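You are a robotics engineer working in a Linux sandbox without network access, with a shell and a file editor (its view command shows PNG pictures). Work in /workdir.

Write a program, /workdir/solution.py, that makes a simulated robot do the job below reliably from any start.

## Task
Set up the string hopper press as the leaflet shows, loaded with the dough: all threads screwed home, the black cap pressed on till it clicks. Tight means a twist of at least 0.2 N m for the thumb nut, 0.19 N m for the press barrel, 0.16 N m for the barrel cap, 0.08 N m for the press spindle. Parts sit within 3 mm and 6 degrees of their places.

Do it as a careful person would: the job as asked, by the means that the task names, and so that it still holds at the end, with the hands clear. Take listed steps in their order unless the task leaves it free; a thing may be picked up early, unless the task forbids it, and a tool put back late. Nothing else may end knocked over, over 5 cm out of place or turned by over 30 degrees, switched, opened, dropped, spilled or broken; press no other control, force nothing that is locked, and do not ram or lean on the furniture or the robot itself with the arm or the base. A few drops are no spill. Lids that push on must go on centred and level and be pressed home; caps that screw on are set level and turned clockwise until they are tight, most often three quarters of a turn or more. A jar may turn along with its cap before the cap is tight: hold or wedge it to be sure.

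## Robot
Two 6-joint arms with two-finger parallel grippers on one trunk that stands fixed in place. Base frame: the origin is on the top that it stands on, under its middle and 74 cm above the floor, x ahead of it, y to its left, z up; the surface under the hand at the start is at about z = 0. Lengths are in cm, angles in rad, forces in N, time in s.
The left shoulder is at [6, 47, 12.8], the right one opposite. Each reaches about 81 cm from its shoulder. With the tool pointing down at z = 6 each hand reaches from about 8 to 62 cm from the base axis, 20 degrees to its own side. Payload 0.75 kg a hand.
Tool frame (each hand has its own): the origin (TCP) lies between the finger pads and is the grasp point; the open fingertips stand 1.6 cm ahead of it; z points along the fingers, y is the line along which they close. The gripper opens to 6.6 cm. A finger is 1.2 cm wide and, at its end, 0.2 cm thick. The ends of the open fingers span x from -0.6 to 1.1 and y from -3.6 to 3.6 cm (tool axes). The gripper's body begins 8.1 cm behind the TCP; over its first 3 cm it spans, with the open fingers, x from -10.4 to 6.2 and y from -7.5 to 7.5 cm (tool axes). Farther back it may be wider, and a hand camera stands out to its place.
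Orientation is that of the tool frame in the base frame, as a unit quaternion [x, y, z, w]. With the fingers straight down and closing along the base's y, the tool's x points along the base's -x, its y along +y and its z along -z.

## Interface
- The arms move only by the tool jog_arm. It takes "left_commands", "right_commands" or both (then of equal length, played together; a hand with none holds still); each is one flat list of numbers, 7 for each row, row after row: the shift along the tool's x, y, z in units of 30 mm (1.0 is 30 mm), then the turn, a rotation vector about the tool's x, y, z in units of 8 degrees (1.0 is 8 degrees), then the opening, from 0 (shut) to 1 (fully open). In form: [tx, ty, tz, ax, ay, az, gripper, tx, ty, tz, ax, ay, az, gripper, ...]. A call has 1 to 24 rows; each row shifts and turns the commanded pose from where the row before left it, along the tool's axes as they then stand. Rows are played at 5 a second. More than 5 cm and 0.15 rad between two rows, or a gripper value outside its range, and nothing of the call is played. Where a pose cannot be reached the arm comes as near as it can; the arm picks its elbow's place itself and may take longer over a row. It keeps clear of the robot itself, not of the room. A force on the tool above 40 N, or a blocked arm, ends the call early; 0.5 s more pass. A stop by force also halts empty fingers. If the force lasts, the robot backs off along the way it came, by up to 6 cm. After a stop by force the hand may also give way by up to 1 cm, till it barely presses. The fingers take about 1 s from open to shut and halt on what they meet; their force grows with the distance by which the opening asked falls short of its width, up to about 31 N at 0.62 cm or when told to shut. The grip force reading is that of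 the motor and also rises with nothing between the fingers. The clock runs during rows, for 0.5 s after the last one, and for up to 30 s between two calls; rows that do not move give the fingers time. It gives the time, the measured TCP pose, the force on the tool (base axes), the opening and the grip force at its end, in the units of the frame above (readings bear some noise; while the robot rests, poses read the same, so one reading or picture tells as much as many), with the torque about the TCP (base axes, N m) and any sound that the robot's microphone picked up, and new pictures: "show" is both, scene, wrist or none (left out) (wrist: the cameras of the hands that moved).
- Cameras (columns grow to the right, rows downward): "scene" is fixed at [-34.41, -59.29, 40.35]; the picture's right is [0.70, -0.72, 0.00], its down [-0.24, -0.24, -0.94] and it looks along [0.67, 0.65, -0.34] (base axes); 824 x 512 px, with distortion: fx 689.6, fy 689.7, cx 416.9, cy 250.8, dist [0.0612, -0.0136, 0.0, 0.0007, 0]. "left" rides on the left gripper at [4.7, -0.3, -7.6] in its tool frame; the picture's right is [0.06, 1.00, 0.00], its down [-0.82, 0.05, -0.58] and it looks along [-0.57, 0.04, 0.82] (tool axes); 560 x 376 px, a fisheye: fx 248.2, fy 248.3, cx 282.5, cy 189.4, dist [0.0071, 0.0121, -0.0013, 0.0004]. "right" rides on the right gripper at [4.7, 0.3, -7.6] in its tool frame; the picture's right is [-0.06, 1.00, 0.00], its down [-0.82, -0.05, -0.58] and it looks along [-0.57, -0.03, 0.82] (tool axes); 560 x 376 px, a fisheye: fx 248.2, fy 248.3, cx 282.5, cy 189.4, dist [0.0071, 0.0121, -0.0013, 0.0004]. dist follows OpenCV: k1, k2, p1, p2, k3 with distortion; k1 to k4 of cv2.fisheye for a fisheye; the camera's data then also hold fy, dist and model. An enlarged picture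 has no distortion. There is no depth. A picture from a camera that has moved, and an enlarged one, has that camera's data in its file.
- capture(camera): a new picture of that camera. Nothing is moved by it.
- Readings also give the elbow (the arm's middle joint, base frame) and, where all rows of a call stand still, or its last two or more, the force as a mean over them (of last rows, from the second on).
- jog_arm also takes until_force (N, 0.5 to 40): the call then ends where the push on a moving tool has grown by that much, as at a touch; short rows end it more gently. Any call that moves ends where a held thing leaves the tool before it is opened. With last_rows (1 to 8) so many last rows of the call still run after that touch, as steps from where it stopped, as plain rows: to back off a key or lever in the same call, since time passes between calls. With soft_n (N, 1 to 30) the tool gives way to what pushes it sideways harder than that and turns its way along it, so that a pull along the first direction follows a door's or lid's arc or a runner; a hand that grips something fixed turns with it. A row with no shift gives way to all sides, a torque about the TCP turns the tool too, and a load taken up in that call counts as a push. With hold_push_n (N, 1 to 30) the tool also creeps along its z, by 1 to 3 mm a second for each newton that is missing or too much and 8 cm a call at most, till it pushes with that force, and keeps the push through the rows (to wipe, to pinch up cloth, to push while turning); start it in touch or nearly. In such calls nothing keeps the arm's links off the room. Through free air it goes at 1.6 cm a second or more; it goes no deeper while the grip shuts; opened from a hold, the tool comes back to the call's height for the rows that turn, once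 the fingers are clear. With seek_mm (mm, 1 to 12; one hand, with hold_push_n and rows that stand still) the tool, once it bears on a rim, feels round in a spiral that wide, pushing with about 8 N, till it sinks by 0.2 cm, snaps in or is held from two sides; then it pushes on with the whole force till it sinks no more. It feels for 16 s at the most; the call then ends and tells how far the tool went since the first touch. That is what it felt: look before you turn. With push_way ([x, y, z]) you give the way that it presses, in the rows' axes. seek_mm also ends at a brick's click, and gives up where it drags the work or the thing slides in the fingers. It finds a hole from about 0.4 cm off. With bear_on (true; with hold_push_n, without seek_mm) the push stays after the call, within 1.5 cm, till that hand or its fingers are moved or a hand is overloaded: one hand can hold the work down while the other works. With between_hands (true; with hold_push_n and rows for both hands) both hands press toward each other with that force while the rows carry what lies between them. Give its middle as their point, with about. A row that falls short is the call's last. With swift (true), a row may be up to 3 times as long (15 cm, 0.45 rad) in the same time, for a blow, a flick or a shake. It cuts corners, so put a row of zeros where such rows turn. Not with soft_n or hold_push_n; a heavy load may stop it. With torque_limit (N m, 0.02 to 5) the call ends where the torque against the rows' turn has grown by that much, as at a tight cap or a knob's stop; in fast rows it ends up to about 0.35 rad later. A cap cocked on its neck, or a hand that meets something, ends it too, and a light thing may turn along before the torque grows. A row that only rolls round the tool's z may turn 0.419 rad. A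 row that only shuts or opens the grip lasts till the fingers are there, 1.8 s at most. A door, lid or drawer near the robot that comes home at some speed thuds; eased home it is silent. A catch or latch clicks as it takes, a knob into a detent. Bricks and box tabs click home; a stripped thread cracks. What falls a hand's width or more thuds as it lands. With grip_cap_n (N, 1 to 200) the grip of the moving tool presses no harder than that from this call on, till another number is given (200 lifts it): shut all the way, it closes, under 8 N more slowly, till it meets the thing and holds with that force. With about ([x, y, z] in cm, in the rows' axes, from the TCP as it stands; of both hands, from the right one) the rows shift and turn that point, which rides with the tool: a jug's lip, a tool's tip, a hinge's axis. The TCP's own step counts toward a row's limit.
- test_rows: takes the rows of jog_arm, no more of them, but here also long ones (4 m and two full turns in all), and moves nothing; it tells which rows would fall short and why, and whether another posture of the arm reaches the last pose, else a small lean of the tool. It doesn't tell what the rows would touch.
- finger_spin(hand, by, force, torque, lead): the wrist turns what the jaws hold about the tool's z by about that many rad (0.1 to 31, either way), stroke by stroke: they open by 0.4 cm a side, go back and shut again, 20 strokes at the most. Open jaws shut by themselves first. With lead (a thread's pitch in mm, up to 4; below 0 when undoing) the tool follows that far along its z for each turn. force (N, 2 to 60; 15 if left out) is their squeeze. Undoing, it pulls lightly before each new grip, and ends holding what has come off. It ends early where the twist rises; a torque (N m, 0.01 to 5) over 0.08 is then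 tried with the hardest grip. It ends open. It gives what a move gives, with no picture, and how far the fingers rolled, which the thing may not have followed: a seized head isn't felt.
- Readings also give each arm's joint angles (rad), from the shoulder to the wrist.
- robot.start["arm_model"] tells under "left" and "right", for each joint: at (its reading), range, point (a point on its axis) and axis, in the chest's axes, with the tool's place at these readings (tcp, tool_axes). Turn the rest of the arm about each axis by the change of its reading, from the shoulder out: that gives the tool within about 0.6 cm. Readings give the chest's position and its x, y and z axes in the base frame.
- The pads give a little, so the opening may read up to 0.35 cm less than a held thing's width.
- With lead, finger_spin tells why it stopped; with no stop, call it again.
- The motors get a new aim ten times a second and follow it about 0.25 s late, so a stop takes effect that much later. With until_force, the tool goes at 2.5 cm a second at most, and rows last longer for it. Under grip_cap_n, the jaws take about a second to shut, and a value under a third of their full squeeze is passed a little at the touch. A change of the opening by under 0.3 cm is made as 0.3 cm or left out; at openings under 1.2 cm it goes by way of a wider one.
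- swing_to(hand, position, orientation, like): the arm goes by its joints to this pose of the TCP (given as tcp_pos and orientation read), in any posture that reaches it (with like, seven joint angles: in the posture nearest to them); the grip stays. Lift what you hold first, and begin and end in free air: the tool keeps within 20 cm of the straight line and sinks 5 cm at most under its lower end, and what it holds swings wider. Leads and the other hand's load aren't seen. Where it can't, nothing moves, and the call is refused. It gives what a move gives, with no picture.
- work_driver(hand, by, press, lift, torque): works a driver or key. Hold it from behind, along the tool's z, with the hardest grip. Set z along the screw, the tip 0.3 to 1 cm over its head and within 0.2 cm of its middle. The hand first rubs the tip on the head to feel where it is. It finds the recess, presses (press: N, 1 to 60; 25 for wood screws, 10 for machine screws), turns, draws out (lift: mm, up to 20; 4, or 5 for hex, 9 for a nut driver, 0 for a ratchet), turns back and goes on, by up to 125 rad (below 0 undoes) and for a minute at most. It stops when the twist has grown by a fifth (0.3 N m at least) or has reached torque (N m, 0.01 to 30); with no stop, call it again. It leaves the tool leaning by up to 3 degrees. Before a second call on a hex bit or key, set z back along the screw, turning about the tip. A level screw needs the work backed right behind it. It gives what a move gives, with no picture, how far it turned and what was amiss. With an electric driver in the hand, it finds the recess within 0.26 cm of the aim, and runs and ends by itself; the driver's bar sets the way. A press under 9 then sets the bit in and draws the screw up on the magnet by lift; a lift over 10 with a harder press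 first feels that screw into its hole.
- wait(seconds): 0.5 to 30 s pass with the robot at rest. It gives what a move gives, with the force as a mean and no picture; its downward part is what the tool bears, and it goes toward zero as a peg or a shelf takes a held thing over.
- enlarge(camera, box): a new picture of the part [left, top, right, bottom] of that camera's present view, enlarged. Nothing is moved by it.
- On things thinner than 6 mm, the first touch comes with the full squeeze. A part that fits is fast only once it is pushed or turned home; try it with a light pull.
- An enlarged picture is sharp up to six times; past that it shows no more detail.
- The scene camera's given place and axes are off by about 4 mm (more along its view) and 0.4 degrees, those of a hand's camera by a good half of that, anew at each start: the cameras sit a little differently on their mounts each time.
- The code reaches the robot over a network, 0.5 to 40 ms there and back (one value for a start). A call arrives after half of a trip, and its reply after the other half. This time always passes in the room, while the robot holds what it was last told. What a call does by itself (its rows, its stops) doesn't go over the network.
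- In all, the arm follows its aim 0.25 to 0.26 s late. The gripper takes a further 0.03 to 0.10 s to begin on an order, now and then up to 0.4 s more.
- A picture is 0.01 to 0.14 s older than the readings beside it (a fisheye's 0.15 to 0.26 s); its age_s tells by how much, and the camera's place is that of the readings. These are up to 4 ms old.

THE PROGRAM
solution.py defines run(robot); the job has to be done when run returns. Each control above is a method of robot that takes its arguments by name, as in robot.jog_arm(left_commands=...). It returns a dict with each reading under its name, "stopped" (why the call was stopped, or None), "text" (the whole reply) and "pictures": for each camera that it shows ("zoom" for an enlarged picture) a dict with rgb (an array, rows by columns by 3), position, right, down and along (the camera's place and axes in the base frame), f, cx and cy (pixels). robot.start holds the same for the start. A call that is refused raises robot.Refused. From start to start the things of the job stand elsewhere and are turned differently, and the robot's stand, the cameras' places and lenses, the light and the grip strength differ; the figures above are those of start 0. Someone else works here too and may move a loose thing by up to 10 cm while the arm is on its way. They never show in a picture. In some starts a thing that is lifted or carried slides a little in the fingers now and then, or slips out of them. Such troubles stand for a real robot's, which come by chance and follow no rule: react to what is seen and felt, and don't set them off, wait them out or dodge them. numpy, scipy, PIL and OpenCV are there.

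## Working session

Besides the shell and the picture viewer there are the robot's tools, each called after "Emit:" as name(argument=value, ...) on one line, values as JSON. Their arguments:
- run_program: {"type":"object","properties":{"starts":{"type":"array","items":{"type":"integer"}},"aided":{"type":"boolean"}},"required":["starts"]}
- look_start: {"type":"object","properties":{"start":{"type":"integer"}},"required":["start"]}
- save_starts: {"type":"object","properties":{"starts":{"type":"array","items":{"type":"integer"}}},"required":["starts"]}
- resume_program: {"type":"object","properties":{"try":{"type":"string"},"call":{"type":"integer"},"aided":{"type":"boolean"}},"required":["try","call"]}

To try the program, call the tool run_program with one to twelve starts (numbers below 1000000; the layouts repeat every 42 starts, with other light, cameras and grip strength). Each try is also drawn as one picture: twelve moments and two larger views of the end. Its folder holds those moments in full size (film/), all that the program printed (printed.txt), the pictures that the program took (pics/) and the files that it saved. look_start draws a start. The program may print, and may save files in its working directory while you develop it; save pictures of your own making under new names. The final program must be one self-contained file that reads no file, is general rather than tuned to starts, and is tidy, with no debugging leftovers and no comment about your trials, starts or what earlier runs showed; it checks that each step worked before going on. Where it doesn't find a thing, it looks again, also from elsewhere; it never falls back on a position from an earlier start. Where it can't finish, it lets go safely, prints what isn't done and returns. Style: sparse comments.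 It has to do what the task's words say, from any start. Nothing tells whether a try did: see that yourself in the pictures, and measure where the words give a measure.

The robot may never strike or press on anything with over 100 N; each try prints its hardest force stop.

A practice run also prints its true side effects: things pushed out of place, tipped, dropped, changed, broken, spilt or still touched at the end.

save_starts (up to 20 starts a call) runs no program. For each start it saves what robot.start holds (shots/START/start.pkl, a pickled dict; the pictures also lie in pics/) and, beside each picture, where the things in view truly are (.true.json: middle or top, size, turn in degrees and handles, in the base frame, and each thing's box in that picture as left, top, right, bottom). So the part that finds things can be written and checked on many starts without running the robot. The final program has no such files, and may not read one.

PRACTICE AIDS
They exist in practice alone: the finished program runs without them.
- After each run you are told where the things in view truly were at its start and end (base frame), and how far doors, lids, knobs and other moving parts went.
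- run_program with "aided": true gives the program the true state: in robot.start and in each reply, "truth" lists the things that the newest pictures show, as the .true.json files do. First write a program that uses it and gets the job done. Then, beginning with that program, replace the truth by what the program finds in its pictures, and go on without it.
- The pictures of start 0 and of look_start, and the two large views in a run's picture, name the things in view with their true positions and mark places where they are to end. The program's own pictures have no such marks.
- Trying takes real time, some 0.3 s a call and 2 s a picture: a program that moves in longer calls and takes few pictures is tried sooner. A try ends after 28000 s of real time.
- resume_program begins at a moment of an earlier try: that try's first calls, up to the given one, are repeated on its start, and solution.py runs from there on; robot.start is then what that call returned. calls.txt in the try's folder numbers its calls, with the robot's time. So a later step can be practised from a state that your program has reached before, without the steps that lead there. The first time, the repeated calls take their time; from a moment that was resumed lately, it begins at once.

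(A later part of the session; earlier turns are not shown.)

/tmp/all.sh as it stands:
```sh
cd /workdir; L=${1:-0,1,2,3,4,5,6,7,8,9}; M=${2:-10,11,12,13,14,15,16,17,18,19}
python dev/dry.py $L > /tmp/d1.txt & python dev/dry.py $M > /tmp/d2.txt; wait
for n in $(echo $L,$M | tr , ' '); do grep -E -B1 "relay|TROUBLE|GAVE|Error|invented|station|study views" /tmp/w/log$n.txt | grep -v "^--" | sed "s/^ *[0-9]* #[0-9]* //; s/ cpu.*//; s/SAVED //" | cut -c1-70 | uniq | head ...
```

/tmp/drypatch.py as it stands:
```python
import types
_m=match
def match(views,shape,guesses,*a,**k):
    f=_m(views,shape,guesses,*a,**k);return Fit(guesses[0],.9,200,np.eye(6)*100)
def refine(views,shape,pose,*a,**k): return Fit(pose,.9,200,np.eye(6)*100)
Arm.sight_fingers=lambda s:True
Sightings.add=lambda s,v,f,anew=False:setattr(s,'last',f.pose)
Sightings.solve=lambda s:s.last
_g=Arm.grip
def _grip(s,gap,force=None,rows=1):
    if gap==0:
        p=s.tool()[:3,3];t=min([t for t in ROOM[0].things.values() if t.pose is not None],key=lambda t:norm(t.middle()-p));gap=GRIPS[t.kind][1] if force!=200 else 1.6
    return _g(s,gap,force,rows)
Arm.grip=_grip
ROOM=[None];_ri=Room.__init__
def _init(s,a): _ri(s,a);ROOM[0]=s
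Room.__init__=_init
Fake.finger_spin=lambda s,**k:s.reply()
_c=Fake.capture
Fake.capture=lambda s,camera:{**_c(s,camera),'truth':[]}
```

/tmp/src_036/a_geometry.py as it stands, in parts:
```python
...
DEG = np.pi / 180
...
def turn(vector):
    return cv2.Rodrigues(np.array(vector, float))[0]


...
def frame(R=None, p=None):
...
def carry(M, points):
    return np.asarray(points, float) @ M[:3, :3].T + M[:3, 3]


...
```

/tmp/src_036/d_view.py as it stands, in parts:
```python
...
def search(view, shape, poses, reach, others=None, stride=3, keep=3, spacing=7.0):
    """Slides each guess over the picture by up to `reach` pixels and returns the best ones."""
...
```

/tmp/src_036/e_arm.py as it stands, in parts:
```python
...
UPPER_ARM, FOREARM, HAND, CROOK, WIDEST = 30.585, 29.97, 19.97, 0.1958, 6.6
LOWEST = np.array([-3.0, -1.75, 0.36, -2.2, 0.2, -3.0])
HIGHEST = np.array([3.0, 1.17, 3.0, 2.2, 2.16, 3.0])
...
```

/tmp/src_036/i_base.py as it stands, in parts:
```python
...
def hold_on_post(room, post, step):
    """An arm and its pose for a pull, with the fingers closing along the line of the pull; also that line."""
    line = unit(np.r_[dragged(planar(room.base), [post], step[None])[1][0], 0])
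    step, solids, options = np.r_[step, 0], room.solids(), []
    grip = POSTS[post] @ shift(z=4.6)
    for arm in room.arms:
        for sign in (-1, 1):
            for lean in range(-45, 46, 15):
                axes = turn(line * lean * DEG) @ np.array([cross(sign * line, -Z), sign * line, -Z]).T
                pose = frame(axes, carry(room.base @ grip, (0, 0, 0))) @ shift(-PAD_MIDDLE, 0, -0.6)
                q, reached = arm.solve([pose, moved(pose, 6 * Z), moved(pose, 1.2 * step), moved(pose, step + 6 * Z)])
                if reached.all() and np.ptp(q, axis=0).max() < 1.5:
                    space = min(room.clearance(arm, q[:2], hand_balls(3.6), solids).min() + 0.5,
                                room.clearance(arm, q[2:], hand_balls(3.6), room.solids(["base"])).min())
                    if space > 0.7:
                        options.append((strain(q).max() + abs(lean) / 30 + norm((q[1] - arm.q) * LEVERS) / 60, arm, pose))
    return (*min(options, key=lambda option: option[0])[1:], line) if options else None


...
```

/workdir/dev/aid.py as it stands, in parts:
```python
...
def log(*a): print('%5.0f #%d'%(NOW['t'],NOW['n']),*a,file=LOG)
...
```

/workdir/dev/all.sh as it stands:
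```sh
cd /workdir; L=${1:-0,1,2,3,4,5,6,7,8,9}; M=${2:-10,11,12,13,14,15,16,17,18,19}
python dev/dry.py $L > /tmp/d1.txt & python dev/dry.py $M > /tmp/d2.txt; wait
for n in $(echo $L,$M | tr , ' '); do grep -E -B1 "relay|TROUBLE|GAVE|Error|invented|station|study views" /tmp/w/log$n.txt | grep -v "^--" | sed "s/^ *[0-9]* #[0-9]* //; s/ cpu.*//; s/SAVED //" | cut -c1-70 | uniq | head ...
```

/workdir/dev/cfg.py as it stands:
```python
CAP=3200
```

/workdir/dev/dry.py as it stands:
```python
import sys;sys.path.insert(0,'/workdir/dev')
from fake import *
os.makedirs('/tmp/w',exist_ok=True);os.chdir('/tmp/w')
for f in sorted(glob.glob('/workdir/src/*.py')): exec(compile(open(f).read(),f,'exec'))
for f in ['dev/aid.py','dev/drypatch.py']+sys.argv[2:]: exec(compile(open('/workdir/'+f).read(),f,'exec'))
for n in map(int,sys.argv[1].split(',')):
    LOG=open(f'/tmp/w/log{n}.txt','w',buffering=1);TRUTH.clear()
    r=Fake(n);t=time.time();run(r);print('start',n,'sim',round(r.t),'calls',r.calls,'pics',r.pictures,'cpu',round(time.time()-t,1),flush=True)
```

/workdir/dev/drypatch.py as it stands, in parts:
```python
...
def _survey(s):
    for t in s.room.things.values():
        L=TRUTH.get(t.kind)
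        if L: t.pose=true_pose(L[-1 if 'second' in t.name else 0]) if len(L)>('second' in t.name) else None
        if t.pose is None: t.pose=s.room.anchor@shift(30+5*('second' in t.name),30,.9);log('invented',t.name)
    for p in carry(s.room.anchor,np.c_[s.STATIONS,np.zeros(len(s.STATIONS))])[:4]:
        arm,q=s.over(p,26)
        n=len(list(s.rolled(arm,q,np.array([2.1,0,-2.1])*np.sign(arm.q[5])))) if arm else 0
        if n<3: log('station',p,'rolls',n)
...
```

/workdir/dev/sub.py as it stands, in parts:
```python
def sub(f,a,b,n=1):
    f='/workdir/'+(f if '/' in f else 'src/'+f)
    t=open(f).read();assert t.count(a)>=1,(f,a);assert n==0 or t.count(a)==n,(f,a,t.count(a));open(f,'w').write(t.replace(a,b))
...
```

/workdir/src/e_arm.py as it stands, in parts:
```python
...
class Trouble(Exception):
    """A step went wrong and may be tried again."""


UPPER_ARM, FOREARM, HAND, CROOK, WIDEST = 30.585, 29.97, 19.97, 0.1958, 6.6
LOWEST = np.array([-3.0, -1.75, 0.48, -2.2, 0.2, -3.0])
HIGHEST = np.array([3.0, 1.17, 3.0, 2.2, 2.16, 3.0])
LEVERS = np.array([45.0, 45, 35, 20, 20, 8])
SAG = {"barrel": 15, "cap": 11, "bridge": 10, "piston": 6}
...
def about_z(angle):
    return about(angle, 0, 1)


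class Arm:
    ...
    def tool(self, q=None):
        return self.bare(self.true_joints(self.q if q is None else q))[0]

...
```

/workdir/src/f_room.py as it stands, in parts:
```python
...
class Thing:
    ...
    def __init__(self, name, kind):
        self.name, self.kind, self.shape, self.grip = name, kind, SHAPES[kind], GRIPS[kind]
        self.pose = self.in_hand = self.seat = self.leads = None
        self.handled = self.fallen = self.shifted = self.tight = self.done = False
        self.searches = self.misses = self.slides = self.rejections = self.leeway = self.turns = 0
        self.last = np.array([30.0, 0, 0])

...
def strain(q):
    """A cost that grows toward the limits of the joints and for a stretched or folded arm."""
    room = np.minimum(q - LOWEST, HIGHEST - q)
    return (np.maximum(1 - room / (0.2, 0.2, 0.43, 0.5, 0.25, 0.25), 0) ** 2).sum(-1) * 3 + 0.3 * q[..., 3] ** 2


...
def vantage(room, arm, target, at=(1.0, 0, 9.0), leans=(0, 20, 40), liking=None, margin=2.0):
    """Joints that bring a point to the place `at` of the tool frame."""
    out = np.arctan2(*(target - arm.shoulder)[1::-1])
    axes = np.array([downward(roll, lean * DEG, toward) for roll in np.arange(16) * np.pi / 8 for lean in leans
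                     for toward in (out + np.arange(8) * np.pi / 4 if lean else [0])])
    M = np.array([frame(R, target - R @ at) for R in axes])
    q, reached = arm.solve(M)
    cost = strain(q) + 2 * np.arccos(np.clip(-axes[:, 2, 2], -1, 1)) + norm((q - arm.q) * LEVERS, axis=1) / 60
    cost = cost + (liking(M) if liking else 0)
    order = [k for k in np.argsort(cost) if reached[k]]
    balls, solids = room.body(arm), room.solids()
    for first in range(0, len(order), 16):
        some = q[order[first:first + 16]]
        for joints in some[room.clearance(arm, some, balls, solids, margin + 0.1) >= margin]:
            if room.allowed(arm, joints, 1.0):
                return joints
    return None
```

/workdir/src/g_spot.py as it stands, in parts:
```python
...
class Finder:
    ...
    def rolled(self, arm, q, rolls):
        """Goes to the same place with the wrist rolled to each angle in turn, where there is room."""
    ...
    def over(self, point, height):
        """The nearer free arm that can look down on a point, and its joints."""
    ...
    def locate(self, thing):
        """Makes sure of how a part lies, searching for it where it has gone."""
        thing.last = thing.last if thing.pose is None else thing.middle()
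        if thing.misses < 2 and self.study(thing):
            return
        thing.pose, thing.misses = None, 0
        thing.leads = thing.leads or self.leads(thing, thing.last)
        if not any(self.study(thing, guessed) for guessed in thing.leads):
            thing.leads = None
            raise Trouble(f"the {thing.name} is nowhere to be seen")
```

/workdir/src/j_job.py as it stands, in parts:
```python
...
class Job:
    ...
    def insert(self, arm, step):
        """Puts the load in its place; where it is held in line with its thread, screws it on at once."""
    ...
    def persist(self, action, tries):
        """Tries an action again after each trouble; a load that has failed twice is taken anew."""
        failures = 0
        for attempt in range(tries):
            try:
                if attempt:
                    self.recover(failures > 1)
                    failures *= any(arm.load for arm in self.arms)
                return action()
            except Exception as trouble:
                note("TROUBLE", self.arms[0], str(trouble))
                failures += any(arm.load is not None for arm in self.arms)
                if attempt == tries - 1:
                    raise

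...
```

```bash
cd /workdir && sed -i 's/for p in carry(s.room.anchor,np.c_\[s.STATIONS,np.zeros(len(s.STATIONS))\])\[:4\]:/for p in carry(s.room.anchor,np.c_[s.STATIONS[26],np.zeros(4)]):/' dev/drypatch.py && time bash dev/all.sh; cat /tmp/d1.txt /tmp/d2.txt | grep -v "^start" | head; python dev/dry.py 46; tail -3 /tmp/w/log46.txt
cat > dev/wall.py <<'E'
_s2=Finder.survey
def _s3(s):
    _s2(s);t=s.room.things['barrel'];R=about_z(WY*DEG)@turn(X*93.6*DEG)
    t.pose=frame(R,carry(s.room.anchor,(72.3,-29.7,2.7))-R@t.shape.middle)
    for p in s.STATIONS[18]:
        arm,q=s.over(carry(s.room.anchor,(*p,0)),18)
        eyes=[(arm.tool()@arm.mount)[:3,3].round() for _ in s.rolled(arm,q,np.array([2.1,0,-2.1])*np.sign(arm.q[5]))] if arm else []
        log('station',p,arm and arm.hand,eyes)
Finder.survey=_s3
WY=0
E
python dev/dry.py 0,4 dev/wall.py; grep -hE "station|relay|TROUBLE|GAVE|DONE|study views|anchor" /tmp/w/log0.txt /tmp/w/log4.txt | cut -c1-170
```

```text
1: second nut tests 251|relay l [38.  0.  0.] [0. 0. 1.] second nut (1.2, 1.2, 2.75, 0.85, 31,
2: black cap tests 553|TROUBLE a straight move leaves the arm's range 
4: second nut tests 1054|relay l [36.  0.  0.] [0. 0. 1.] second nut (1.2, 1.2, 2.75, 0.85, 31,|black cap tests 1124|relay r [ 44.  -20.    0.9] [0. 0. 1.] black cap (0.8, 0.8, 2.0, 0.45,
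6: second nut tests 1491|relay l [34.  0.  0.] [0. 0. 1.] second nut (1.2, 1.2, 2.75, 0.85, 31,
7: steel disc tests 1557|TROUBLE a straight move leaves the arm's range 
8: second nut tests 1773|relay l [38. 16.  0.] [0. 0. 1.] second nut (1.2, 1.2, 2.75, 0.85, 31,
9: barrel tests 1869|relay r [ 37.87 -38.31   2.93] [ 0.5  -0.86 -0.06] barrel (7.5, 4.6, 4|spindle tests 1885|relay r [ 28.46 -27.96   1.52] [ 0.85 -0.49  0.17] spindle (5.07, 5.07
10: second nut tests 189|relay l [38.  0.  0.] [0. 0. 1.] second nut (1.2, 1.2, 2.75, 0.85, 31,
12: black cap tests 457|relay r [ 19.19 -14.     1.9 ] [1. 0. 0.] black cap (0.8, 0.8, 2.0, 0.|relay r [ 20.  -12.    0.9] [0. 0. 1.] black cap (0.8, 0.8, 2.0, 0.45,
14: second nut tests 1025|relay l [42.  24.   0.9] [0. 0. 1.] second nut (1.2, 1.2, 2.75, 0.85, 
15: spindle tests 1157|relay r [ 40. -40.   0.] [0. 0. 1.] black cap (0.8, 0.8, 2.0, 0.45, 31|relay r [ 30.04 -33.54   1.52] [-0.49  0.85  0.17] spindle (5.07, 5.07|black cap tests 1158|relay r [ 40. -40.   0.] [0. 0. 1.] black cap (0.8, 0.8, 2.0, 0.45, 31
18: spindle tests 1922|relay r [ 36.   -37.92   0.62] [-0.   -0.99  0.17] spindle (3.2, 3.2, 
19: first nut tests 1971|relay l [26. 42.  0.] [0. 0. 1.] first nut (1.2, 1.2, 2.75, 0.85, 31, 
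start 46 sim 1141 calls 1225 pics 196 cpu 13.4
 1050 #1157 SAVED black cap tests 367 cpu 11 rss 181
 1066 #1166 relay r [ 44.  -20.    0.9] [0. 0. 1.] black cap (0.8, 0.8, 2.0, 0.45, 31, 1.3, False)
 1137 #1224 DONE
start 0 sim 1156 calls 927 pics 192 cpu 10.3
start 4 sim 1293 calls 1301 pics 201 cpu 15.1
  177 #91 station (66, -33) right [array([ 61., -30.,  25.]), array([ 55., -35.,  24.]), array([ 62., -38.,  25.])]
  197 #99 station (66, 47) left [array([62., 43., 25.]), array([55., 47., 23.]), array([61., 51., 25.])]
  217 #107 station (50, -46) right [array([ 53., -42.,  26.]), array([ 45., -46.,  26.]), array([ 52., -50.,  26.])]
  233 #114 station (8, -25) right [array([ 12., -23.,  26.]), array([  7., -30.,  26.]), array([  4., -22.,  26.])]
  252 #122 station (8, 25) left [array([ 4., 22., 26.]), array([ 7., 30., 26.]), array([12., 23., 26.])]
  252 #122 anchor [0. 0.] yaw 0.0 bridge [[46.0, 37.5, 2.6]] lost []
  716 #573 relay r [ 45.87 -38.31   2.93] [ 0.5  -0.86 -0.06] barrel (7.5, 4.6, 4.8, 0.9, 31, 0.55, False)
 1149 #925 DONE
  180 #1018 station (66, -33) right [array([ 62., -39.,  25.]), array([ 55., -43.,  24.]), array([ 62., -48.,  25.])]
  200 #1026 station (66, 47) left [array([61., 34., 25.]), array([55., 38., 23.]), array([62., 42., 25.])]
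  220 #1034 station (50, -46) right [array([ 53., -53.,  26.]), array([ 45., -55.,  26.]), array([ 51., -61.,  26.])]
  237 #1048 station (8, -25) right [array([ 12., -34.,  26.]), array([  7., -40.,  26.]), array([  5., -32.,  26.])]
  256 #1057 station (8, 25) left [array([ 4., 12., 26.]), array([ 7., 20., 26.]), array([12., 13., 26.])]
  256 #1057 anchor [  0. -10.] yaw 0.0 bridge [[46.0, 27.5, 2.6]] lost []
  668 #1659 relay l [36.  0.  0.] [0. 0. 1.] second nut (1.2, 1.2, 2.75, 0.85, 31, 1.3, False)
  855 #1810 relay r [43.69 -8.13  2.93] [-0.86  0.5  -0.06] barrel (7.5, 4.6, 4.8, 0.9, 31, 0.55, False)
 1218 #2170 relay r [ 44.  -20.    0.9] [0. 0. 1.] black cap (0.8, 0.8, 2.0, 0.45, 31, 1.3, False)
 1289 #2227 DONE
real	2m3.744s
user	3m49.225s
sys	0m2.563s
```

```bash
cd /workdir && python - <<'E'
import sys;sys.path.insert(0,'dev')
from sub import sub
sub('src/e_arm.py','LOWEST = np.array([-3.0, -1.75, 0.48,','LOWEST = np.array([-3.0, -1.75, 0.36,')
f='src/f_room.py'
sub(f,'''    return (np.maximum(1 - room / (0.2, 0.2, 0.43, 0.5, 0.25, 0.25), 0) ** 2).sum(-1) * 3 + 0.3 * q[..., 3] ** 2
''','''    cost = (np.maximum(1 - room / (0.2, 0.2, 0.55, 0.5, 0.25, 0.25), 0) ** 2).sum(-1) * 3 + 0.3 * q[..., 3] ** 2
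    return np.where(q[..., 2] > 0.54, cost, np.inf)
''')
sub(f,"order = [k for k in np.argsort(cost) if reached[k]]","order = [k for k in np.argsort(cost) if reached[k] and np.isfinite(cost[k])]")
sub('src/i_base.py',"if reached.all() and np.ptp(q, axis=0).max() < 1.5:","if reached.all() and np.isfinite(strain(q)).all() and np.ptp(q, axis=0).max() < 1.5:")
E
bash dev/all.sh; cat /tmp/d1.txt /tmp/d2.txt | grep -v "^start" | head; python dev/dry.py 46,0,4 dev/wall.py; grep -hE "relay|TROUBLE|GAVE|DONE|study views|anchor" /tmp/w/log46.txt /tmp/w/log0.txt /tmp/w/log4.txt | cut -c1-170
```

```text
1: second nut tests 249|relay l [38.  0.  0.] [0. 0. 1.] second nut (1.2, 1.2, 2.75, 0.85, 31,
4: second nut tests 1044|relay l [36.  0.  0.] [0. 0. 1.] second nut (1.2, 1.2, 2.75, 0.85, 31,|black cap tests 1114|relay r [ 44.  -20.    0.9] [0. 0. 1.] black cap (0.8, 0.8, 2.0, 0.45,
6: second nut tests 1487|relay l [34.  2.  0.] [0. 0. 1.] second nut (1.2, 1.2, 2.75, 0.85, 31,
8: second nut tests 1774|relay l [38. 16.  0.] [0. 0. 1.] second nut (1.2, 1.2, 2.75, 0.85, 31,
9: barrel tests 1870|relay r [ 37.87 -38.31   2.93] [ 0.5  -0.86 -0.06] barrel (7.5, 4.6, 4|spindle tests 1886|relay r [44.   -6.08  0.62] [0.   0.99 0.17] spindle (5.07, 5.07, 2.76
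10: second nut tests 185|relay l [38.  0.  0.] [0. 0. 1.] second nut (1.2, 1.2, 2.75, 0.85, 31,
12: black cap tests 445|relay r [ 19.19 -14.     1.9 ] [1. 0. 0.] black cap (0.8, 0.8, 2.0, 0.|relay r [10. -8.  0.] [0. 0. 1.] black cap (0.8, 0.8, 2.0, 0.45, 31, 1
14: second nut tests 1130|relay l [42.  24.   0.9] [0. 0. 1.] second nut (1.2, 1.2, 2.75, 0.85, 
15: spindle tests 1261|relay r [ 40. -40.   0.] [0. 0. 1.] black cap (0.8, 0.8, 2.0, 0.45, 31|relay r [ 30.04 -33.54   1.52] [-0.49  0.85  0.17] spindle (5.07, 5.07|black cap tests 1262|relay r [ 40. -40.   0.] [0. 0. 1.] black cap (0.8, 0.8, 2.0, 0.45, 31
18: spindle tests 2018|relay r [ 36.   -37.92   0.62] [-0.   -0.99  0.17] spindle (3.2, 3.2, 
19: first nut tests 2068|relay l [26.  34.   0.9] [0. 0. 1.] first nut (1.2, 1.2, 2.75, 0.85, 3
start 46 sim 1291 calls 1302 pics 201 cpu 16.6
start 0 sim 1153 calls 924 pics 192 cpu 10.2
start 4 sim 1293 calls 1299 pics 201 cpu 17.3
  255 #130 anchor [  0. -10.] yaw 0.0 bridge [[46.0, 27.5, 2.6]] lost []
  668 #732 relay l [36.  0.  0.] [0. 0. 1.] second nut (1.2, 1.2, 2.75, 0.85, 31, 1.3, False)
  854 #883 relay r [43.69 -8.13  2.93] [-0.86  0.5  -0.06] barrel (7.5, 4.6, 4.8, 0.9, 31, 0.55, False)
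 1215 #1243 relay r [ 44.  -20.    0.9] [0. 0. 1.] black cap (0.8, 0.8, 2.0, 0.45, 31, 1.3, False)
 1286 #1301 DONE
  252 #1424 anchor [0. 0.] yaw 0.0 bridge [[46.0, 37.5, 2.6]] lost []
  716 #1873 relay r [ 45.87 -38.31   2.93] [ 0.5  -0.86 -0.06] barrel (7.5, 4.6, 4.8, 0.9, 31, 0.55, False)
 1145 #2224 DONE
  256 #2356 anchor [  0. -10.] yaw 0.0 bridge [[46.0, 27.5, 2.6]] lost []
  668 #2956 relay l [36.  0.  0.] [0. 0. 1.] second nut (1.2, 1.2, 2.75, 0.85, 31, 1.3, False)
  855 #3107 relay r [43.69 -8.13  2.93] [-0.86  0.5  -0.06] barrel (7.5, 4.6, 4.8, 0.9, 31, 0.55, False)
 1218 #3467 relay r [ 44.  -20.    0.9] [0. 0. 1.] black cap (0.8, 0.8, 2.0, 0.45, 31, 1.3, False)
 1289 #3524 DONE
```

```bash
cd /workdir && python - <<'E'
import sys;sys.path.insert(0,'dev')
from sub import sub
sub('src/e_arm.py','''    """A step went wrong and may be tried again."""

''','''    """A step went wrong and may be tried again."""


class Hopeless(Trouble):
    """Trying again is of no use."""

''')
sub('src/f_room.py','self.searches = self.misses =','self.searches = self.hunts = self.misses =')
sub('src/g_spot.py','''            thing.leads = None
            raise Trouble(f"the {thing.name} is nowhere to be seen")''','''            thing.leads, thing.hunts = None, thing.hunts + 1
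            raise (Trouble if thing.hunts < 3 else Hopeless)(f"the {thing.name} is nowhere to be seen")''')
sub('src/j_job.py','if attempt == tries - 1:','if attempt == tries - 1 or isinstance(trouble, Hopeless):')
E
echo "CAP=3600" > dev/cfg.py; python dev/dry.py 3; python build.py dev/aid.py dev/cfg.py; rm -rf /tmp/src_041; cp -r src /tmp/src_041
```

```text
start 3 sim 984 calls 934 pics 179 cpu 9.4
2847 lines
```

Emit:
run_program(starts=[53,60,28,29,30,31,32,33])

```text
start 53: the program ran to its end; ended at 3137 s after 2447 calls; force stops 1, the hardest at 40 N; side effects: none; picture: runs/041_start53/film.png
truly, at the start (base frame, cm): press base middle [37.6, 6.8, 4.5], turned -175.0 degrees; steel saucer middle [34.5, 42.0, 1.9], turned -90.0 degrees; press bridge middle [46.0, 37.5, 2.6], turned -90.0 degrees; steel disc middle [19.5, -11.6, 1.1], turned 143.0 degrees; star disc middle [10.9, 22.5, 0.6], turned 89.0 degrees; ribbon disc middle [24.7, 42.8, 1.5], turned 7.0 degrees; noodle disc middle [21.0, 23.9, 1.5], turned 175.0 degrees; dough roll middle [27.1, -16.9, 3.3], turned 5.0 degrees; press piston middle [24.1, -32.4, 2.3], turned -64.0 degrees; hand wheel middle [35.2, -16.5, 1.7], turned -90.0 degrees; thumb nut middle [34.5, 29.5, 1.8], turned -61.0 degrees; thumb nut middle [31.4, 20.6, 1.8], turned -2.0 degrees; press barrel middle [47.2, -15.0, 3.6], turned 37.0 degrees; barrel cap middle [37.0, -34.6, 2.6], turned 118.0 degrees; press spindle middle [24.7, -25.6, 2.2], turned 82.0 degrees; wheel cap middle [37.5, -23.9, 1.7], turned -97.0 degrees
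truly, at the end (base frame, cm): press base middle [19.0, 4.5, 4.5], turned 163.0 degrees; steel saucer middle [18.2, 2.3, 3.2], turned 12.0 degrees; press bridge middle [18.2, 2.3, 7.7], turned 163.0 degrees; star disc middle [27.1, 8.5, 2.8], turned 43.0 degrees; ribbon disc middle [20.9, 10.5, 2.8], turned -18.0 degrees; noodle disc middle [14.6, 12.3, 2.8], turned 43.0 degrees; hand wheel middle [18.2, 2.3, 22.5], turned -53.0 degrees; thumb nut middle [25.1, 0.1, 8.4], turned 158.0 degrees; thumb nut middle [11.4, 4.4, 8.4], turned 82.0 degrees; press barrel middle [18.2, 2.3, 11.8], turned -62.0 degrees; barrel cap middle [18.2, 2.3, 16.5], turned -139.0 degrees; press spindle middle [18.2, 2.3, 20.1], turned -53.0 degrees; wheel cap middle [18.2, 2.3, 24.1], turned -45.0 degrees; bridge board middle [35.5, 34.0, 1.0], turned -90.0 degrees; barrel board middle [35.5, -21.5, 1.7], turned -90.0 degrees

start 60: the program ran to its end; ended at 2076 s after 1864 calls; force stops 0; side effects: none; picture: runs/041_start60/film.png
truly, at the start (base frame, cm): press base middle [34.3, 5.6, 4.5], turned -95.0 degrees; steel saucer middle [28.6, 40.5, 1.9], turned 17.0 degrees; press bridge middle [41.0, 37.5, 2.6], turned -90.0 degrees; steel disc middle [14.6, -20.2, 1.2], turned 178.0 degrees; star disc middle [17.1, 19.0, 1.1], turned -60.0 degrees; ribbon disc middle [14.2, 30.7, 1.1], turned -140.0 degrees; noodle disc middle [2.0, 30.7, 0.6], turned -3.0 degrees; dough roll middle [11.4, -32.6, 1.6], turned 93.0 degrees; press piston middle [29.2, -31.6, 2.3], turned -174.0 degrees; hand wheel middle [28.9, -19.3, 1.7], turned 1.0 degrees; thumb nut middle [25.7, 29.0, 1.8], turned -175.0 degrees; thumb nut middle [31.0, 23.3, 1.8], turned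 -17.0 degrees; press barrel middle [43.3, -21.9, 3.3], turned 83.0 degrees; barrel cap middle [22.1, -30.8, 2.6], turned 108.0 degrees; press spindle middle [37.4, -33.3, 2.2], turned 51.0 degrees; wheel cap middle [26.7, -9.9, 1.7], turned -143.0 degrees
truly, at the end (base frame, cm): press base middle [21.1, 4.7, 4.5], turned -94.0 degrees; steel saucer middle [23.6, 4.6, 3.2], turned 161.0 degrees; press bridge middle [23.6, 4.5, 7.7], turned -94.0 degrees; star disc middle [15.5, 11.8, 2.8], turned -34.0 degrees; ribbon disc middle [15.0, 5.3, 2.8], turned -95.0 degrees; noodle disc middle [14.5, -1.3, 2.8], turned -94.0 degrees; hand wheel middle [23.6, 4.5, 22.5], turned 123.0 degrees; thumb nut middle [24.1, 11.7, 8.4], turned -4.0 degrees; thumb nut middle [23.0, -2.6, 8.4], turned -151.0 degrees; press barrel middle [23.6, 4.5, 11.8], turned -21.0 degrees; barrel cap middle [23.6, 4.5, 16.5], turned 3.0 degrees; press spindle middle [23.6, 4.5, 20.1], turned -61.0 degrees; wheel cap middle [23.6, 4.5, 24.1], turned 107.0 degrees; bridge board middle [30.5, 34.0, 1.0], turned -90.0 degrees; barrel board middle [30.5, -21.5, 1.7], turned -90.0 degrees; press leaflet middle [57.7, 7.9, 13.3], turned -91.0 degrees

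start 28: the program ran to its end; ended at 2305 s after 1942 calls; force stops 0; side effects: none; picture: runs/041_start28/film.png
truly, at the start (base frame, cm): press base middle [26.5, 1.0, 4.5], turned -90.0 degrees; steel saucer middle [24.5, 37.0, 1.9], turned -90.0 degrees; press bridge middle [36.0, 32.5, 2.6], turned -90.0 degrees; steel disc middle [35.0, -13.5, 1.5], turned -158.0 degrees; star disc middle [4.5, 20.1, 0.6], turned 74.0 degrees; ribbon disc middle [5.8, 29.2, 0.6], turned -109.0 degrees; noodle disc middle [17.4, 16.1, 1.5], turned 125.0 degrees; dough roll middle [11.2, -23.9, 3.3], turned 131.0 degrees; press piston middle [12.4, -33.5, 2.3], turned -157.0 degrees; hand wheel middle [25.2, -21.5, 1.7], turned -90.0 degrees; thumb nut middle [28.5, 28.6, 1.8], turned -151.0 degrees; thumb nut middle [32.8, 15.3, 1.8], turned -5.0 degrees; press barrel middle [28.1, -33.7, 3.6], turned -90.0 degrees; barrel cap middle [36.6, -24.3, 2.6], turned 38.0 degrees; press spindle middle [17.8, -29.0, 2.2], turned -167.0 degrees; wheel cap middle [29.2, -39.4, 1.7], turned -167.0 degrees
truly, at the end (base frame, cm): press base middle [18.2, 2.6, 4.5], turned -85.0 degrees; steel saucer middle [20.6, 2.9, 3.2], turned 7.0 degrees; press bridge middle [20.6, 2.9, 7.7], turned 95.0 degrees; star disc middle [11.5, 8.7, 2.8], turned 94.0 degrees; ribbon disc middle [12.1, 2.2, 2.8], turned -86.0 degrees; noodle disc middle [12.6, -4.3, 2.8], turned 155.0 degrees; hand wheel middle [20.6, 2.9, 22.5], turned -58.0 degrees; thumb nut middle [20.1, 10.0, 8.4], turned -47.0 degrees; thumb nut middle [21.2, -4.4, 8.4], turned 11.0 degrees; press barrel middle [20.6, 2.9, 11.8], turned -77.0 degrees; barrel cap middle [20.6, 2.9, 16.5], turned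 -140.0 degrees; press spindle middle [20.6, 2.9, 20.1], turned -58.0 degrees; wheel cap middle [20.6, 2.9, 24.1], turned 113.0 degrees; bridge board middle [25.5, 29.0, 1.0], turned -90.0 degrees; barrel board middle [25.5, -26.5, 1.7], turned -90.0 degrees; press leaflet middle [52.2, 7.8, 13.3], turned -89.0 degrees

start 29: the program ran to its end; ended at 2018 s after 1729 calls; force stops 0; side effects: none; picture: runs/041_start29/film.png
truly, at the start (base frame, cm): press base middle [33.1, 1.2, 4.5], turned -87.0 degrees; steel saucer middle [31.2, 33.7, 1.9], turned -175.0 degrees; press bridge middle [41.0, 32.5, 2.6], turned -90.0 degrees; steel disc middle [25.4, -30.6, 1.5], turned -50.0 degrees; ribbon disc middle [2.0, 33.0, 0.6], turned -40.0 degrees; noodle disc middle [14.9, 19.0, 1.2], turned 121.0 degrees; dough roll middle [11.5, -29.3, 1.6], turned -93.0 degrees; press piston middle [22.5, -37.1, 2.3], turned -104.0 degrees; hand wheel middle [30.2, -21.5, 1.7], turned -90.0 degrees; thumb nut middle [27.3, 24.3, 1.8], turned -138.0 degrees; thumb nut middle [34.6, 19.7, 1.8], turned 100.0 degrees; press barrel middle [40.3, -17.7, 5.2], turned 90.0 degrees; barrel cap middle [40.3, -26.5, 2.6], turned 90.0 degrees; press spindle middle [32.7, -28.8, 2.4], turned -76.0 degrees; wheel cap middle [28.9, -39.7, 1.7], turned -29.0 degrees; press leaflet middle [57.0, 1.0, 13.3], turned -90.0 degrees
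truly, at the end (base frame, cm): press base middle [16.6, 2.9, 4.5], turned -84.0 degrees; steel saucer middle [18.9, 3.2, 3.2], turned -170.0 degrees; press bridge middle [18.9, 3.2, 7.7], turned 96.0 degrees; star disc middle [9.7, 9.0, 2.8], turned 35.0 degrees; ribbon disc middle [10.4, 2.4, 2.8], turned 96.0 degrees; noodle disc middle [11.0, -4.2, 2.8], turned -85.0 degrees; hand wheel middle [18.8, 3.2, 22.5], turned 159.0 degrees; thumb nut middle [18.2, 10.3, 8.4], turned -55.0 degrees; thumb nut middle [19.6, -4.0, 8.4], turned -158.0 degrees; press barrel middle [18.9, 3.2, 11.8], turned 125.0 degrees; barrel cap middle [18.9, 3.2, 16.5], turned -104.0 degrees; press spindle middle [18.9, 3.2, 20.1], turned -108.0 degrees; wheel cap middle [18.9, 3.2, 24.1], turned -63.0 degrees; bridge board middle [30.5, 29.0, 1.0], turned -90.0 degrees; barrel board middle [30.5, -26.5, 1.7], turned -90.0 degrees

start 30: the program ran to its end; ended at 2067 s after 1831 calls; force stops 0; side effects: none; picture: runs/041_start30/film.png
truly, at the start (base frame, cm): press base middle [37.7, -3.8, 4.5], turned 11.0 degrees; steel saucer middle [36.5, 27.2, 1.9], turned 180.0 degrees; press bridge middle [46.0, 27.5, 2.6], turned -90.0 degrees; steel disc middle [24.2, -19.5, 1.5], turned 46.0 degrees; star disc middle [25.8, 22.7, 1.5], turned 13.0 degrees; ribbon disc middle [14.3, 26.6, 0.6], turned -163.0 degrees; noodle disc middle [21.4, 35.2, 1.5], turned -176.0 degrees; dough roll middle [20.8, -33.3, 3.3], turned -60.0 degrees; press piston middle [28.1, -40.3, 2.3], turned -2.0 degrees; hand wheel middle [34.5, -23.7, 1.7], turned -16.0 degrees; thumb nut middle [34.5, 18.8, 1.8], turned 47.0 degrees; thumb nut middle [44.6, 12.3, 1.8], turned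 0.0 degrees; press barrel middle [42.8, -21.3, 3.6], turned -177.0 degrees; barrel cap middle [46.0, -34.3, 2.6], turned 107.0 degrees; press spindle middle [40.0, -41.6, 2.2], turned 82.0 degrees; wheel cap middle [51.2, -28.2, 0.8], turned -125.0 degrees
truly, at the end (base frame, cm): press base middle [20.0, -5.3, 4.5], turned 18.0 degrees; steel saucer middle [19.2, -2.8, 3.2], turned -96.0 degrees; press bridge middle [19.3, -2.9, 7.7], turned -162.0 degrees; steel disc middle [19.3, -2.9, 8.4], turned 78.0 degrees; star disc middle [15.7, -13.2, 2.8], turned -41.0 degrees; ribbon disc middle [21.9, -11.0, 2.8], turned 18.0 degrees; noodle disc middle [28.3, -9.1, 2.8], turned 18.0 degrees; dough roll middle [19.4, -2.8, 10.6], turned -151.0 degrees; press piston middle [19.2, -2.9, 14.4], turned -16.0 degrees; hand wheel middle [19.4, -2.9, 22.5], turned -133.0 degrees; thumb nut middle [12.4, -5.2, 8.4], turned -89.0 degrees; thumb nut middle [26.1, -0.7, 8.4], turned -108.0 degrees; press barrel middle [19.3, -2.9, 11.8], turned 33.0 degrees; barrel cap middle [19.3, -2.9, 16.5], turned 67.0 degrees; press spindle middle [19.3, -2.9, 20.1], turned -134.0 degrees; wheel cap middle [19.3, -2.9, 24.1], turned -79.0 degrees

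start 31: the program ran to its end; ended at 2152 s after 1843 calls; force stops 0; side effects: none; picture: runs/041_start31/film.png
truly, at the start (base frame, cm): press base middle [33.4, -3.7, 4.5], turned 10.0 degrees; steel saucer middle [24.8, 34.2, 1.9], turned 175.0 degrees; press bridge middle [41.0, 27.5, 2.6], turned -90.0 degrees; steel disc middle [38.1, -30.1, 1.5], turned 170.0 degrees; star disc middle [-0.2, 17.8, 0.6], turned 31.0 degrees; ribbon disc middle [10.6, 15.4, 0.6], turned -160.0 degrees; noodle disc middle [12.3, 23.1, 0.6], turned -147.0 degrees; dough roll middle [22.5, -35.9, 3.3], turned -138.0 degrees; press piston middle [14.2, -35.9, 1.9], turned 112.0 degrees; hand wheel middle [22.5, -22.5, 1.7], turned 92.0 degrees; thumb nut middle [31.0, 23.7, 1.8], turned -148.0 degrees; thumb nut middle [33.5, 14.5, 1.8], turned 122.0 degrees; press barrel middle [42.1, -21.1, 3.6], turned 171.0 degrees; barrel cap middle [33.8, -46.2, 2.3], turned 18.0 degrees; press spindle middle [32.8, -20.9, 2.2], turned 20.0 degrees; wheel cap middle [43.1, -28.7, 1.7], turned -13.0 degrees
truly, at the end (base frame, cm): press base middle [20.8, -5.0, 4.5], turned 10.0 degrees; steel saucer middle [20.4, -2.6, 3.2], turned -77.0 degrees; press bridge middle [20.3, -2.7, 7.7], turned -169.0 degrees; steel disc middle [20.3, -2.6, 8.4], turned -140.0 degrees; star disc middle [15.5, -12.1, 2.8], turned 69.0 degrees; ribbon disc middle [22.0, -11.1, 2.8], turned -169.0 degrees; noodle disc middle [28.3, -9.8, 2.8], turned 10.0 degrees; press piston middle [20.4, -2.7, 14.4], turned -29.0 degrees; hand wheel middle [20.4, -2.7, 22.5], turned -50.0 degrees; thumb nut middle [13.3, -3.9, 8.4], turned 78.0 degrees; thumb nut middle [27.5, -1.3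, 8.4], turned 3.0 degrees; press barrel middle [20.3, -2.7, 11.8], turned -64.0 degrees; barrel cap middle [20.3, -2.7, 16.5], turned -33.0 degrees; press spindle middle [20.3, -2.7, 20.1], turned -140.0 degrees; wheel cap middle [20.3, -2.7, 24.1], turned -95.0 degrees; barrel board middle [30.5, -31.5, 1.7], turned -90.0 degrees

start 32: the program ran to its end; ended at 2172 s after 1812 calls; force stops 0; side effects: none; picture: runs/041_start32/film.png
truly, at the start (base frame, cm): press base middle [37.0, 1.0, 4.5], turned -7.0 degrees; steel saucer middle [34.5, 37.0, 1.9], turned -90.0 degrees; press bridge middle [46.0, 32.5, 2.6], turned -90.0 degrees; steel disc middle [22.8, -17.5, 1.5], turned -33.0 degrees; star disc middle [7.4, 27.0, 0.6], turned 22.0 degrees; ribbon disc middle [20.9, 28.7, 1.5], turned 176.0 degrees; noodle disc middle [19.6, 22.4, 1.2], turned -87.0 degrees; dough roll middle [27.1, -30.9, 3.3], turned 90.0 degrees; press piston middle [39.6, -33.6, 2.3], turned 86.0 degrees; hand wheel middle [34.5, -21.9, 1.7], turned -90.0 degrees; thumb nut middle [37.7, 28.6, 1.8], turned -127.0 degrees; thumb nut middle [41.7, 19.5, 1.8], turned -143.0 degrees; press barrel middle [44.6, -18.0, 5.2], turned 90.0 degrees; barrel cap middle [20.9, -39.5, 2.3], turned -13.0 degrees; press spindle middle [38.2, -40.6, 2.1], turned -9.0 degrees; wheel cap middle [53.3, -27.9, 0.8], turned -26.0 degrees
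truly, at the end (base frame, cm): press base middle [19.9, 0.7, 4.5], turned 10.0 degrees; steel saucer middle [19.5, 2.9, 3.2], turned -95.0 degrees; press bridge middle [19.4, 3.1, 7.7], turned -170.0 degrees; star disc middle [14.5, -6.5, 2.8], turned 130.0 degrees; ribbon disc middle [21.1, -5.5, 2.8], turned -170.0 degrees; noodle disc middle [27.6, -4.3, 2.8], turned 10.0 degrees; hand wheel middle [19.4, 3.1, 22.5], turned 93.0 degrees; thumb nut middle [12.4, 1.8, 8.4], turned 144.0 degrees; thumb nut middle [26.6, 4.3, 8.4], turned 175.0 degrees; press barrel middle [19.4, 3.1, 11.8], turned 145.0 degrees; barrel cap middle [19.4, 3.1, 16.5], turned 165.0 degrees; press spindle middle [19.4, 3.1, 20.1], turned -89.0 degrees; wheel cap middle [19.4, 3.1, 24.1], turned -102.0 degrees; bridge board middle [35.5, 29.0, 1.0], turned -90.0 degrees; barrel board middle [34.8, -26.9, 1.7], turned -90.0 degrees

start 33: the program ran to its end; ended at 2179 s after 1856 calls; force stops 0; side effects: none; picture: runs/041_start33/film.png
truly, at the start (base frame, cm): press base middle [30.0, 1.7, 4.5], turned -86.0 degrees; steel saucer middle [24.1, 31.0, 1.9], turned 61.0 degrees; press bridge middle [41.0, 32.5, 2.6], turned -90.0 degrees; steel disc middle [36.2, -29.8, 1.5], turned -27.0 degrees; star disc middle [1.1, 28.4, 0.6], turned -172.0 degrees; ribbon disc middle [1.0, 20.5, 0.6], turned -71.0 degrees; noodle disc middle [9.0, 21.2, 0.6], turned 149.0 degrees; dough roll middle [16.8, -18.4, 3.3], turned 36.0 degrees; press piston middle [15.9, -25.1, 2.3], turned -174.0 degrees; hand wheel middle [25.1, -26.7, 1.7], turned -88.0 degrees; thumb nut middle [33.6, 25.8, 1.8], turned 68.0 degrees; thumb nut middle [36.7, 20.0, 1.8], turned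 -173.0 degrees; press barrel middle [28.2, -39.0, 3.3], turned 7.0 degrees; barrel cap middle [46.3, -26.9, 2.4], turned 26.0 degrees; press spindle middle [27.0, -12.6, 2.1], turned 162.0 degrees; wheel cap middle [37.0, -17.9, 1.7], turned 74.0 degrees
truly, at the end (base frame, cm): press base middle [20.6, 3.4, 4.5], turned -83.0 degrees; steel saucer middle [22.8, 3.7, 3.2], turned 178.0 degrees; press bridge middle [22.9, 3.6, 7.7], turned -83.0 degrees; star disc middle [13.6, 9.3, 2.8], turned -143.0 degrees; ribbon disc middle [14.4, 2.8, 2.8], turned -83.0 degrees; noodle disc middle [15.1, -3.8, 2.8], turned 37.0 degrees; hand wheel middle [22.9, 3.6, 22.5], turned -122.0 degrees; thumb nut middle [22.1, 10.9, 8.4], turned 139.0 degrees; thumb nut middle [23.8, -3.4, 8.4], turned 77.0 degrees; press barrel middle [22.9, 3.6, 11.8], turned 44.0 degrees; barrel cap middle [22.9, 3.6, 16.5], turned 106.0 degrees; press spindle middle [22.9, 3.6, 20.1], turned -127.0 degrees; wheel cap middle [22.9, 3.6, 24.1], turned 98.0 degrees; bridge board middle [30.5, 29.0, 1.0], turned -90.0 degrees; barrel board middle [30.5, -26.5, 1.7], turned -90.0 degrees
```

```bash
cd /workdir; for s in 53 60 28 29 30 31 32 33; do echo "== $s: $(cat runs/041_start$s/printed.txt | tr '\n' ' ')"; grep -E "TROUBLE|EXCEPTION|relay|GAVE|DONE|!!|not held|Traceback" runs/041_start$s/log.txt | grep -v "heard: *$" | cut -c1-150; done
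```

```text
== 53: 
 2286 #1745 relay r [ 45.87 -38.31   2.93] [ 0.5  -0.86 -0.06] barrel (2.8, 2.8, 4.8, 0.9, 31, 0.55, False)
 2315 #1771   !! stopped in row 5 (right hand): the force on the tool passed its limit at 40 N (the reading []
 2315 #1771 TROUBLE the right arm was stopped: stopped in row 5 (right hand): the force on the tool passed its limit at 40 N (the  
 3126 #2440   !!  ['heard: snap']
 3131 #2446 DONE
== 60: 
 1107 #1081 relay r [ 10.08 -27.2    1.7 ] [-0.87  0.5   0.  ] dough (3.2, 2.8, 2.9, 1.0, 2.5, 1.8, False)
 1257 #1196 TROUBLE the barrel has slid in the fingers 
 1506 #1406   !! stopped in row 7 (right hand): the held thing left the tool; the commanded pose is now the []
 1506 #1406 TROUBLE the right arm was stopped: stopped in row 7 (right hand): the held thing left the tool; the commanded pose is  
 1506 #1407 not held: gap 0.0
 2065 #1857   !!  ['heard: snap']
 2070 #1863 DONE
== 28: 
 1052 #914   !! stopped in row 6 (left hand): the held thing left the tool; the commanded pose is now the  []
 1052 #914 TROUBLE the left arm was stopped: stopped in row 6 (left hand): the held thing left the tool; the commanded pose is no 
 1052 #915 not held: gap 0.0
 2294 #1934   !!  ['heard: snap']
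 2299 #1940 DONE
== 29: 
 1245 #1099 TROUBLE the dough has slid in the fingers 
 2005 #1721   !!  ['heard: snap']
 2009 #1727 DONE
== 30: 
  566 #462 TROUBLE the saucer does not sit right 
  642 #559 TROUBLE the saucer does not sit right 
  696 #611 TROUBLE the saucer has slid in the fingers 
 1697 #1538 relay r [ 32.   -42.08   1.52] [0.   0.99 0.17] spindle (5.07, 5.07, 2.76, 0.7, 31, 1.3, False)
 2053 #1823   !!  ['heard: snap']
 2058 #1829 DONE
== 31: 
  545 #527   !! stopped in row 5 (left hand): the held thing left the tool; the commanded pose is now the  []
  545 #527 TROUBLE the left arm was stopped: stopped in row 5 (left hand): the held thing left the tool; the commanded pose is no 
  545 #528 not held: gap 0.0
 1198 #1070 TROUBLE the steel disc does not sit right 
 1234 #1093   !! stopped in row 1 (left hand): the held thing left the tool; the commanded pose is now the  []
 1234 #1093 TROUBLE the left arm was stopped: stopped in row 1 (left hand): the held thing left the tool; the commanded pose is no 
 1234 #1094 not held: gap 0.63
 2142 #1836   !!  ['heard: snap']
 2147 #1842 DONE
== 32: 
 1872 #1560 TROUBLE the black cap does not go in 
 1922 #1603 TROUBLE the black cap does not go in 
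 2015 #1708 relay l [35.59 17.3   1.9 ] [0.5  0.87 0.  ] black cap (0.8, 0.8, 2.0, 0.45, 31, 1.3, False)
 2064 #1739 relay l [36.  18.   0.9] [0. 0. 1.] black cap (0.8, 0.8, 2.0, 0.45, 31, 1.3, False)
 2158 #1804   !!  ['heard: snap']
 2163 #1810 DONE
== 33: 
  578 #573 TROUBLE the saucer does not sit right 
 1270 #1129 TROUBLE the barrel has slid in the fingers 
 1287 #1154 TROUBLE the barrel has slid in the fingers 
 2168 #1848   !!  ['heard: snap']
 2172 #1854 DONE
```

```bash
cd /workdir && python - <<'E'
import re,glob
for s in (53,60,28,29,30,31,32,33):
    step=None;T={};S={}
    for l in open(f'runs/041_start{s}/log.txt'):
        m=re.search(r'===== (.*)',l)
        if m: step=m[1]
        m=re.search(r'tighten .* T ([-\d.]+)',l)
        if m: T.setdefault(step,[]).append(float(m[1]))
        m=re.search(r'seat (dough|piston|steel disc) [lr] ([\d.]+)',l)
        if m: S.setdefault(m[1],[]).append(float(m[2]))
    print(s,{k:sorted(v)[-3:] for k,v in T.items()},S)
E
python - <<'E'
import cv2,numpy as np
ims=[cv2.imread(f'/workdir/runs/041_start{s}/film.png')[600:,:640] for s in (53,60,28,29,30,31,32,33)]+[np.zeros((400,640,3),np.uint8)]
ims=[cv2.resize(i,(640,400)) for i in ims]
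cv2.imwrite('/tmp/m.png',np.vstack([np.hstack(ims[k:k+3]) for k in (0,3,6)]))
E
```

```text
53 {'first nut': [0.32, 0.32, 0.4], 'second nut': [0.29, 0.31, 0.35], 'barrel': [0.4, 0.41, 0.44], 'cap': [0.32, 0.33, 0.34], 'spindle': [0.2, 0.24, 0.35]} {'steel disc': [0.64], 'dough': [0.93, 0.77], 'piston': [0.71]}
60 {'first nut': [0.43, 0.43, 0.45], 'second nut': [0.41, 0.46, 0.47], 'barrel': [0.4, 0.42, 0.5], 'cap': [0.35, 0.4, 0.46], 'spindle': [0.25, 0.27, 0.3]} {'steel disc': [0.79], 'dough': [0.59], 'piston': [0.62]}
28 {'first nut': [0.39, 0.47, 0.47], 'second nut': [0.21, 0.46, 0.51], 'barrel': [0.39, 0.42, 0.44], 'cap': [0.35, 0.35, 0.46], 'spindle': [0.2, 0.25, 0.27]} {'steel disc': [0.8], 'dough': [0.61], 'piston': [0.67]}
29 {'first nut': [0.39, 0.39, 0.4], 'second nut': [0.39, 0.45, 0.48], 'barrel': [0.38, 0.4, 0.51], 'cap': [0.36, 0.39, 0.56], 'spindle': [0.16, 0.24, 0.47]} {'steel disc': [0.79], 'dough': [0.71], 'piston': [0.64]}
30 {'first nut': [0.36, 0.37, 0.38], 'second nut': [0.37, 0.4, 0.4], 'barrel': [0.42, 0.43, 0.48], 'cap': [0.31, 0.31, 0.34], 'spindle': [0.21, 0.26, 0.28]} {'steel disc': [0.76], 'dough': [0.69], 'piston': [0.55]}
31 {'first nut': [0.43, 0.44, 0.52], 'second nut': [0.42, 0.42, 0.46], 'barrel': [0.4, 0.41, 0.53], 'cap': [0.36, 0.37, 0.46], 'spindle': [0.18, 0.4]} {'steel disc': [0.8, 0.79, 0.84, 0.74, 0.64], 'dough': [0.62], 'piston': [0.68]}
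32 {'first nut': [0.39, 0.39, 0.44], 'second nut': [0.36, 0.43, 0.46], 'barrel': [0.41, 0.42, 0.54], 'cap': [0.37, 0.37, 0.43], 'spindle': [0.21, 0.22, 0.39]} {'steel disc': [0.58], 'dough': [0.63], 'piston': [0.72]}
33 {'first nut': [0.4, 0.42, 0.42], 'second nut': [0.39, 0.4, 0.44], 'barrel': [0.4, 0.42, 0.59], 'cap': [0.36, 0.42, 0.43], 'spindle': [0.24, 0.25, 0.31]} {'steel disc': [0.73], 'dough': [0.85, 0.81], 'piston': [0.68]}
```

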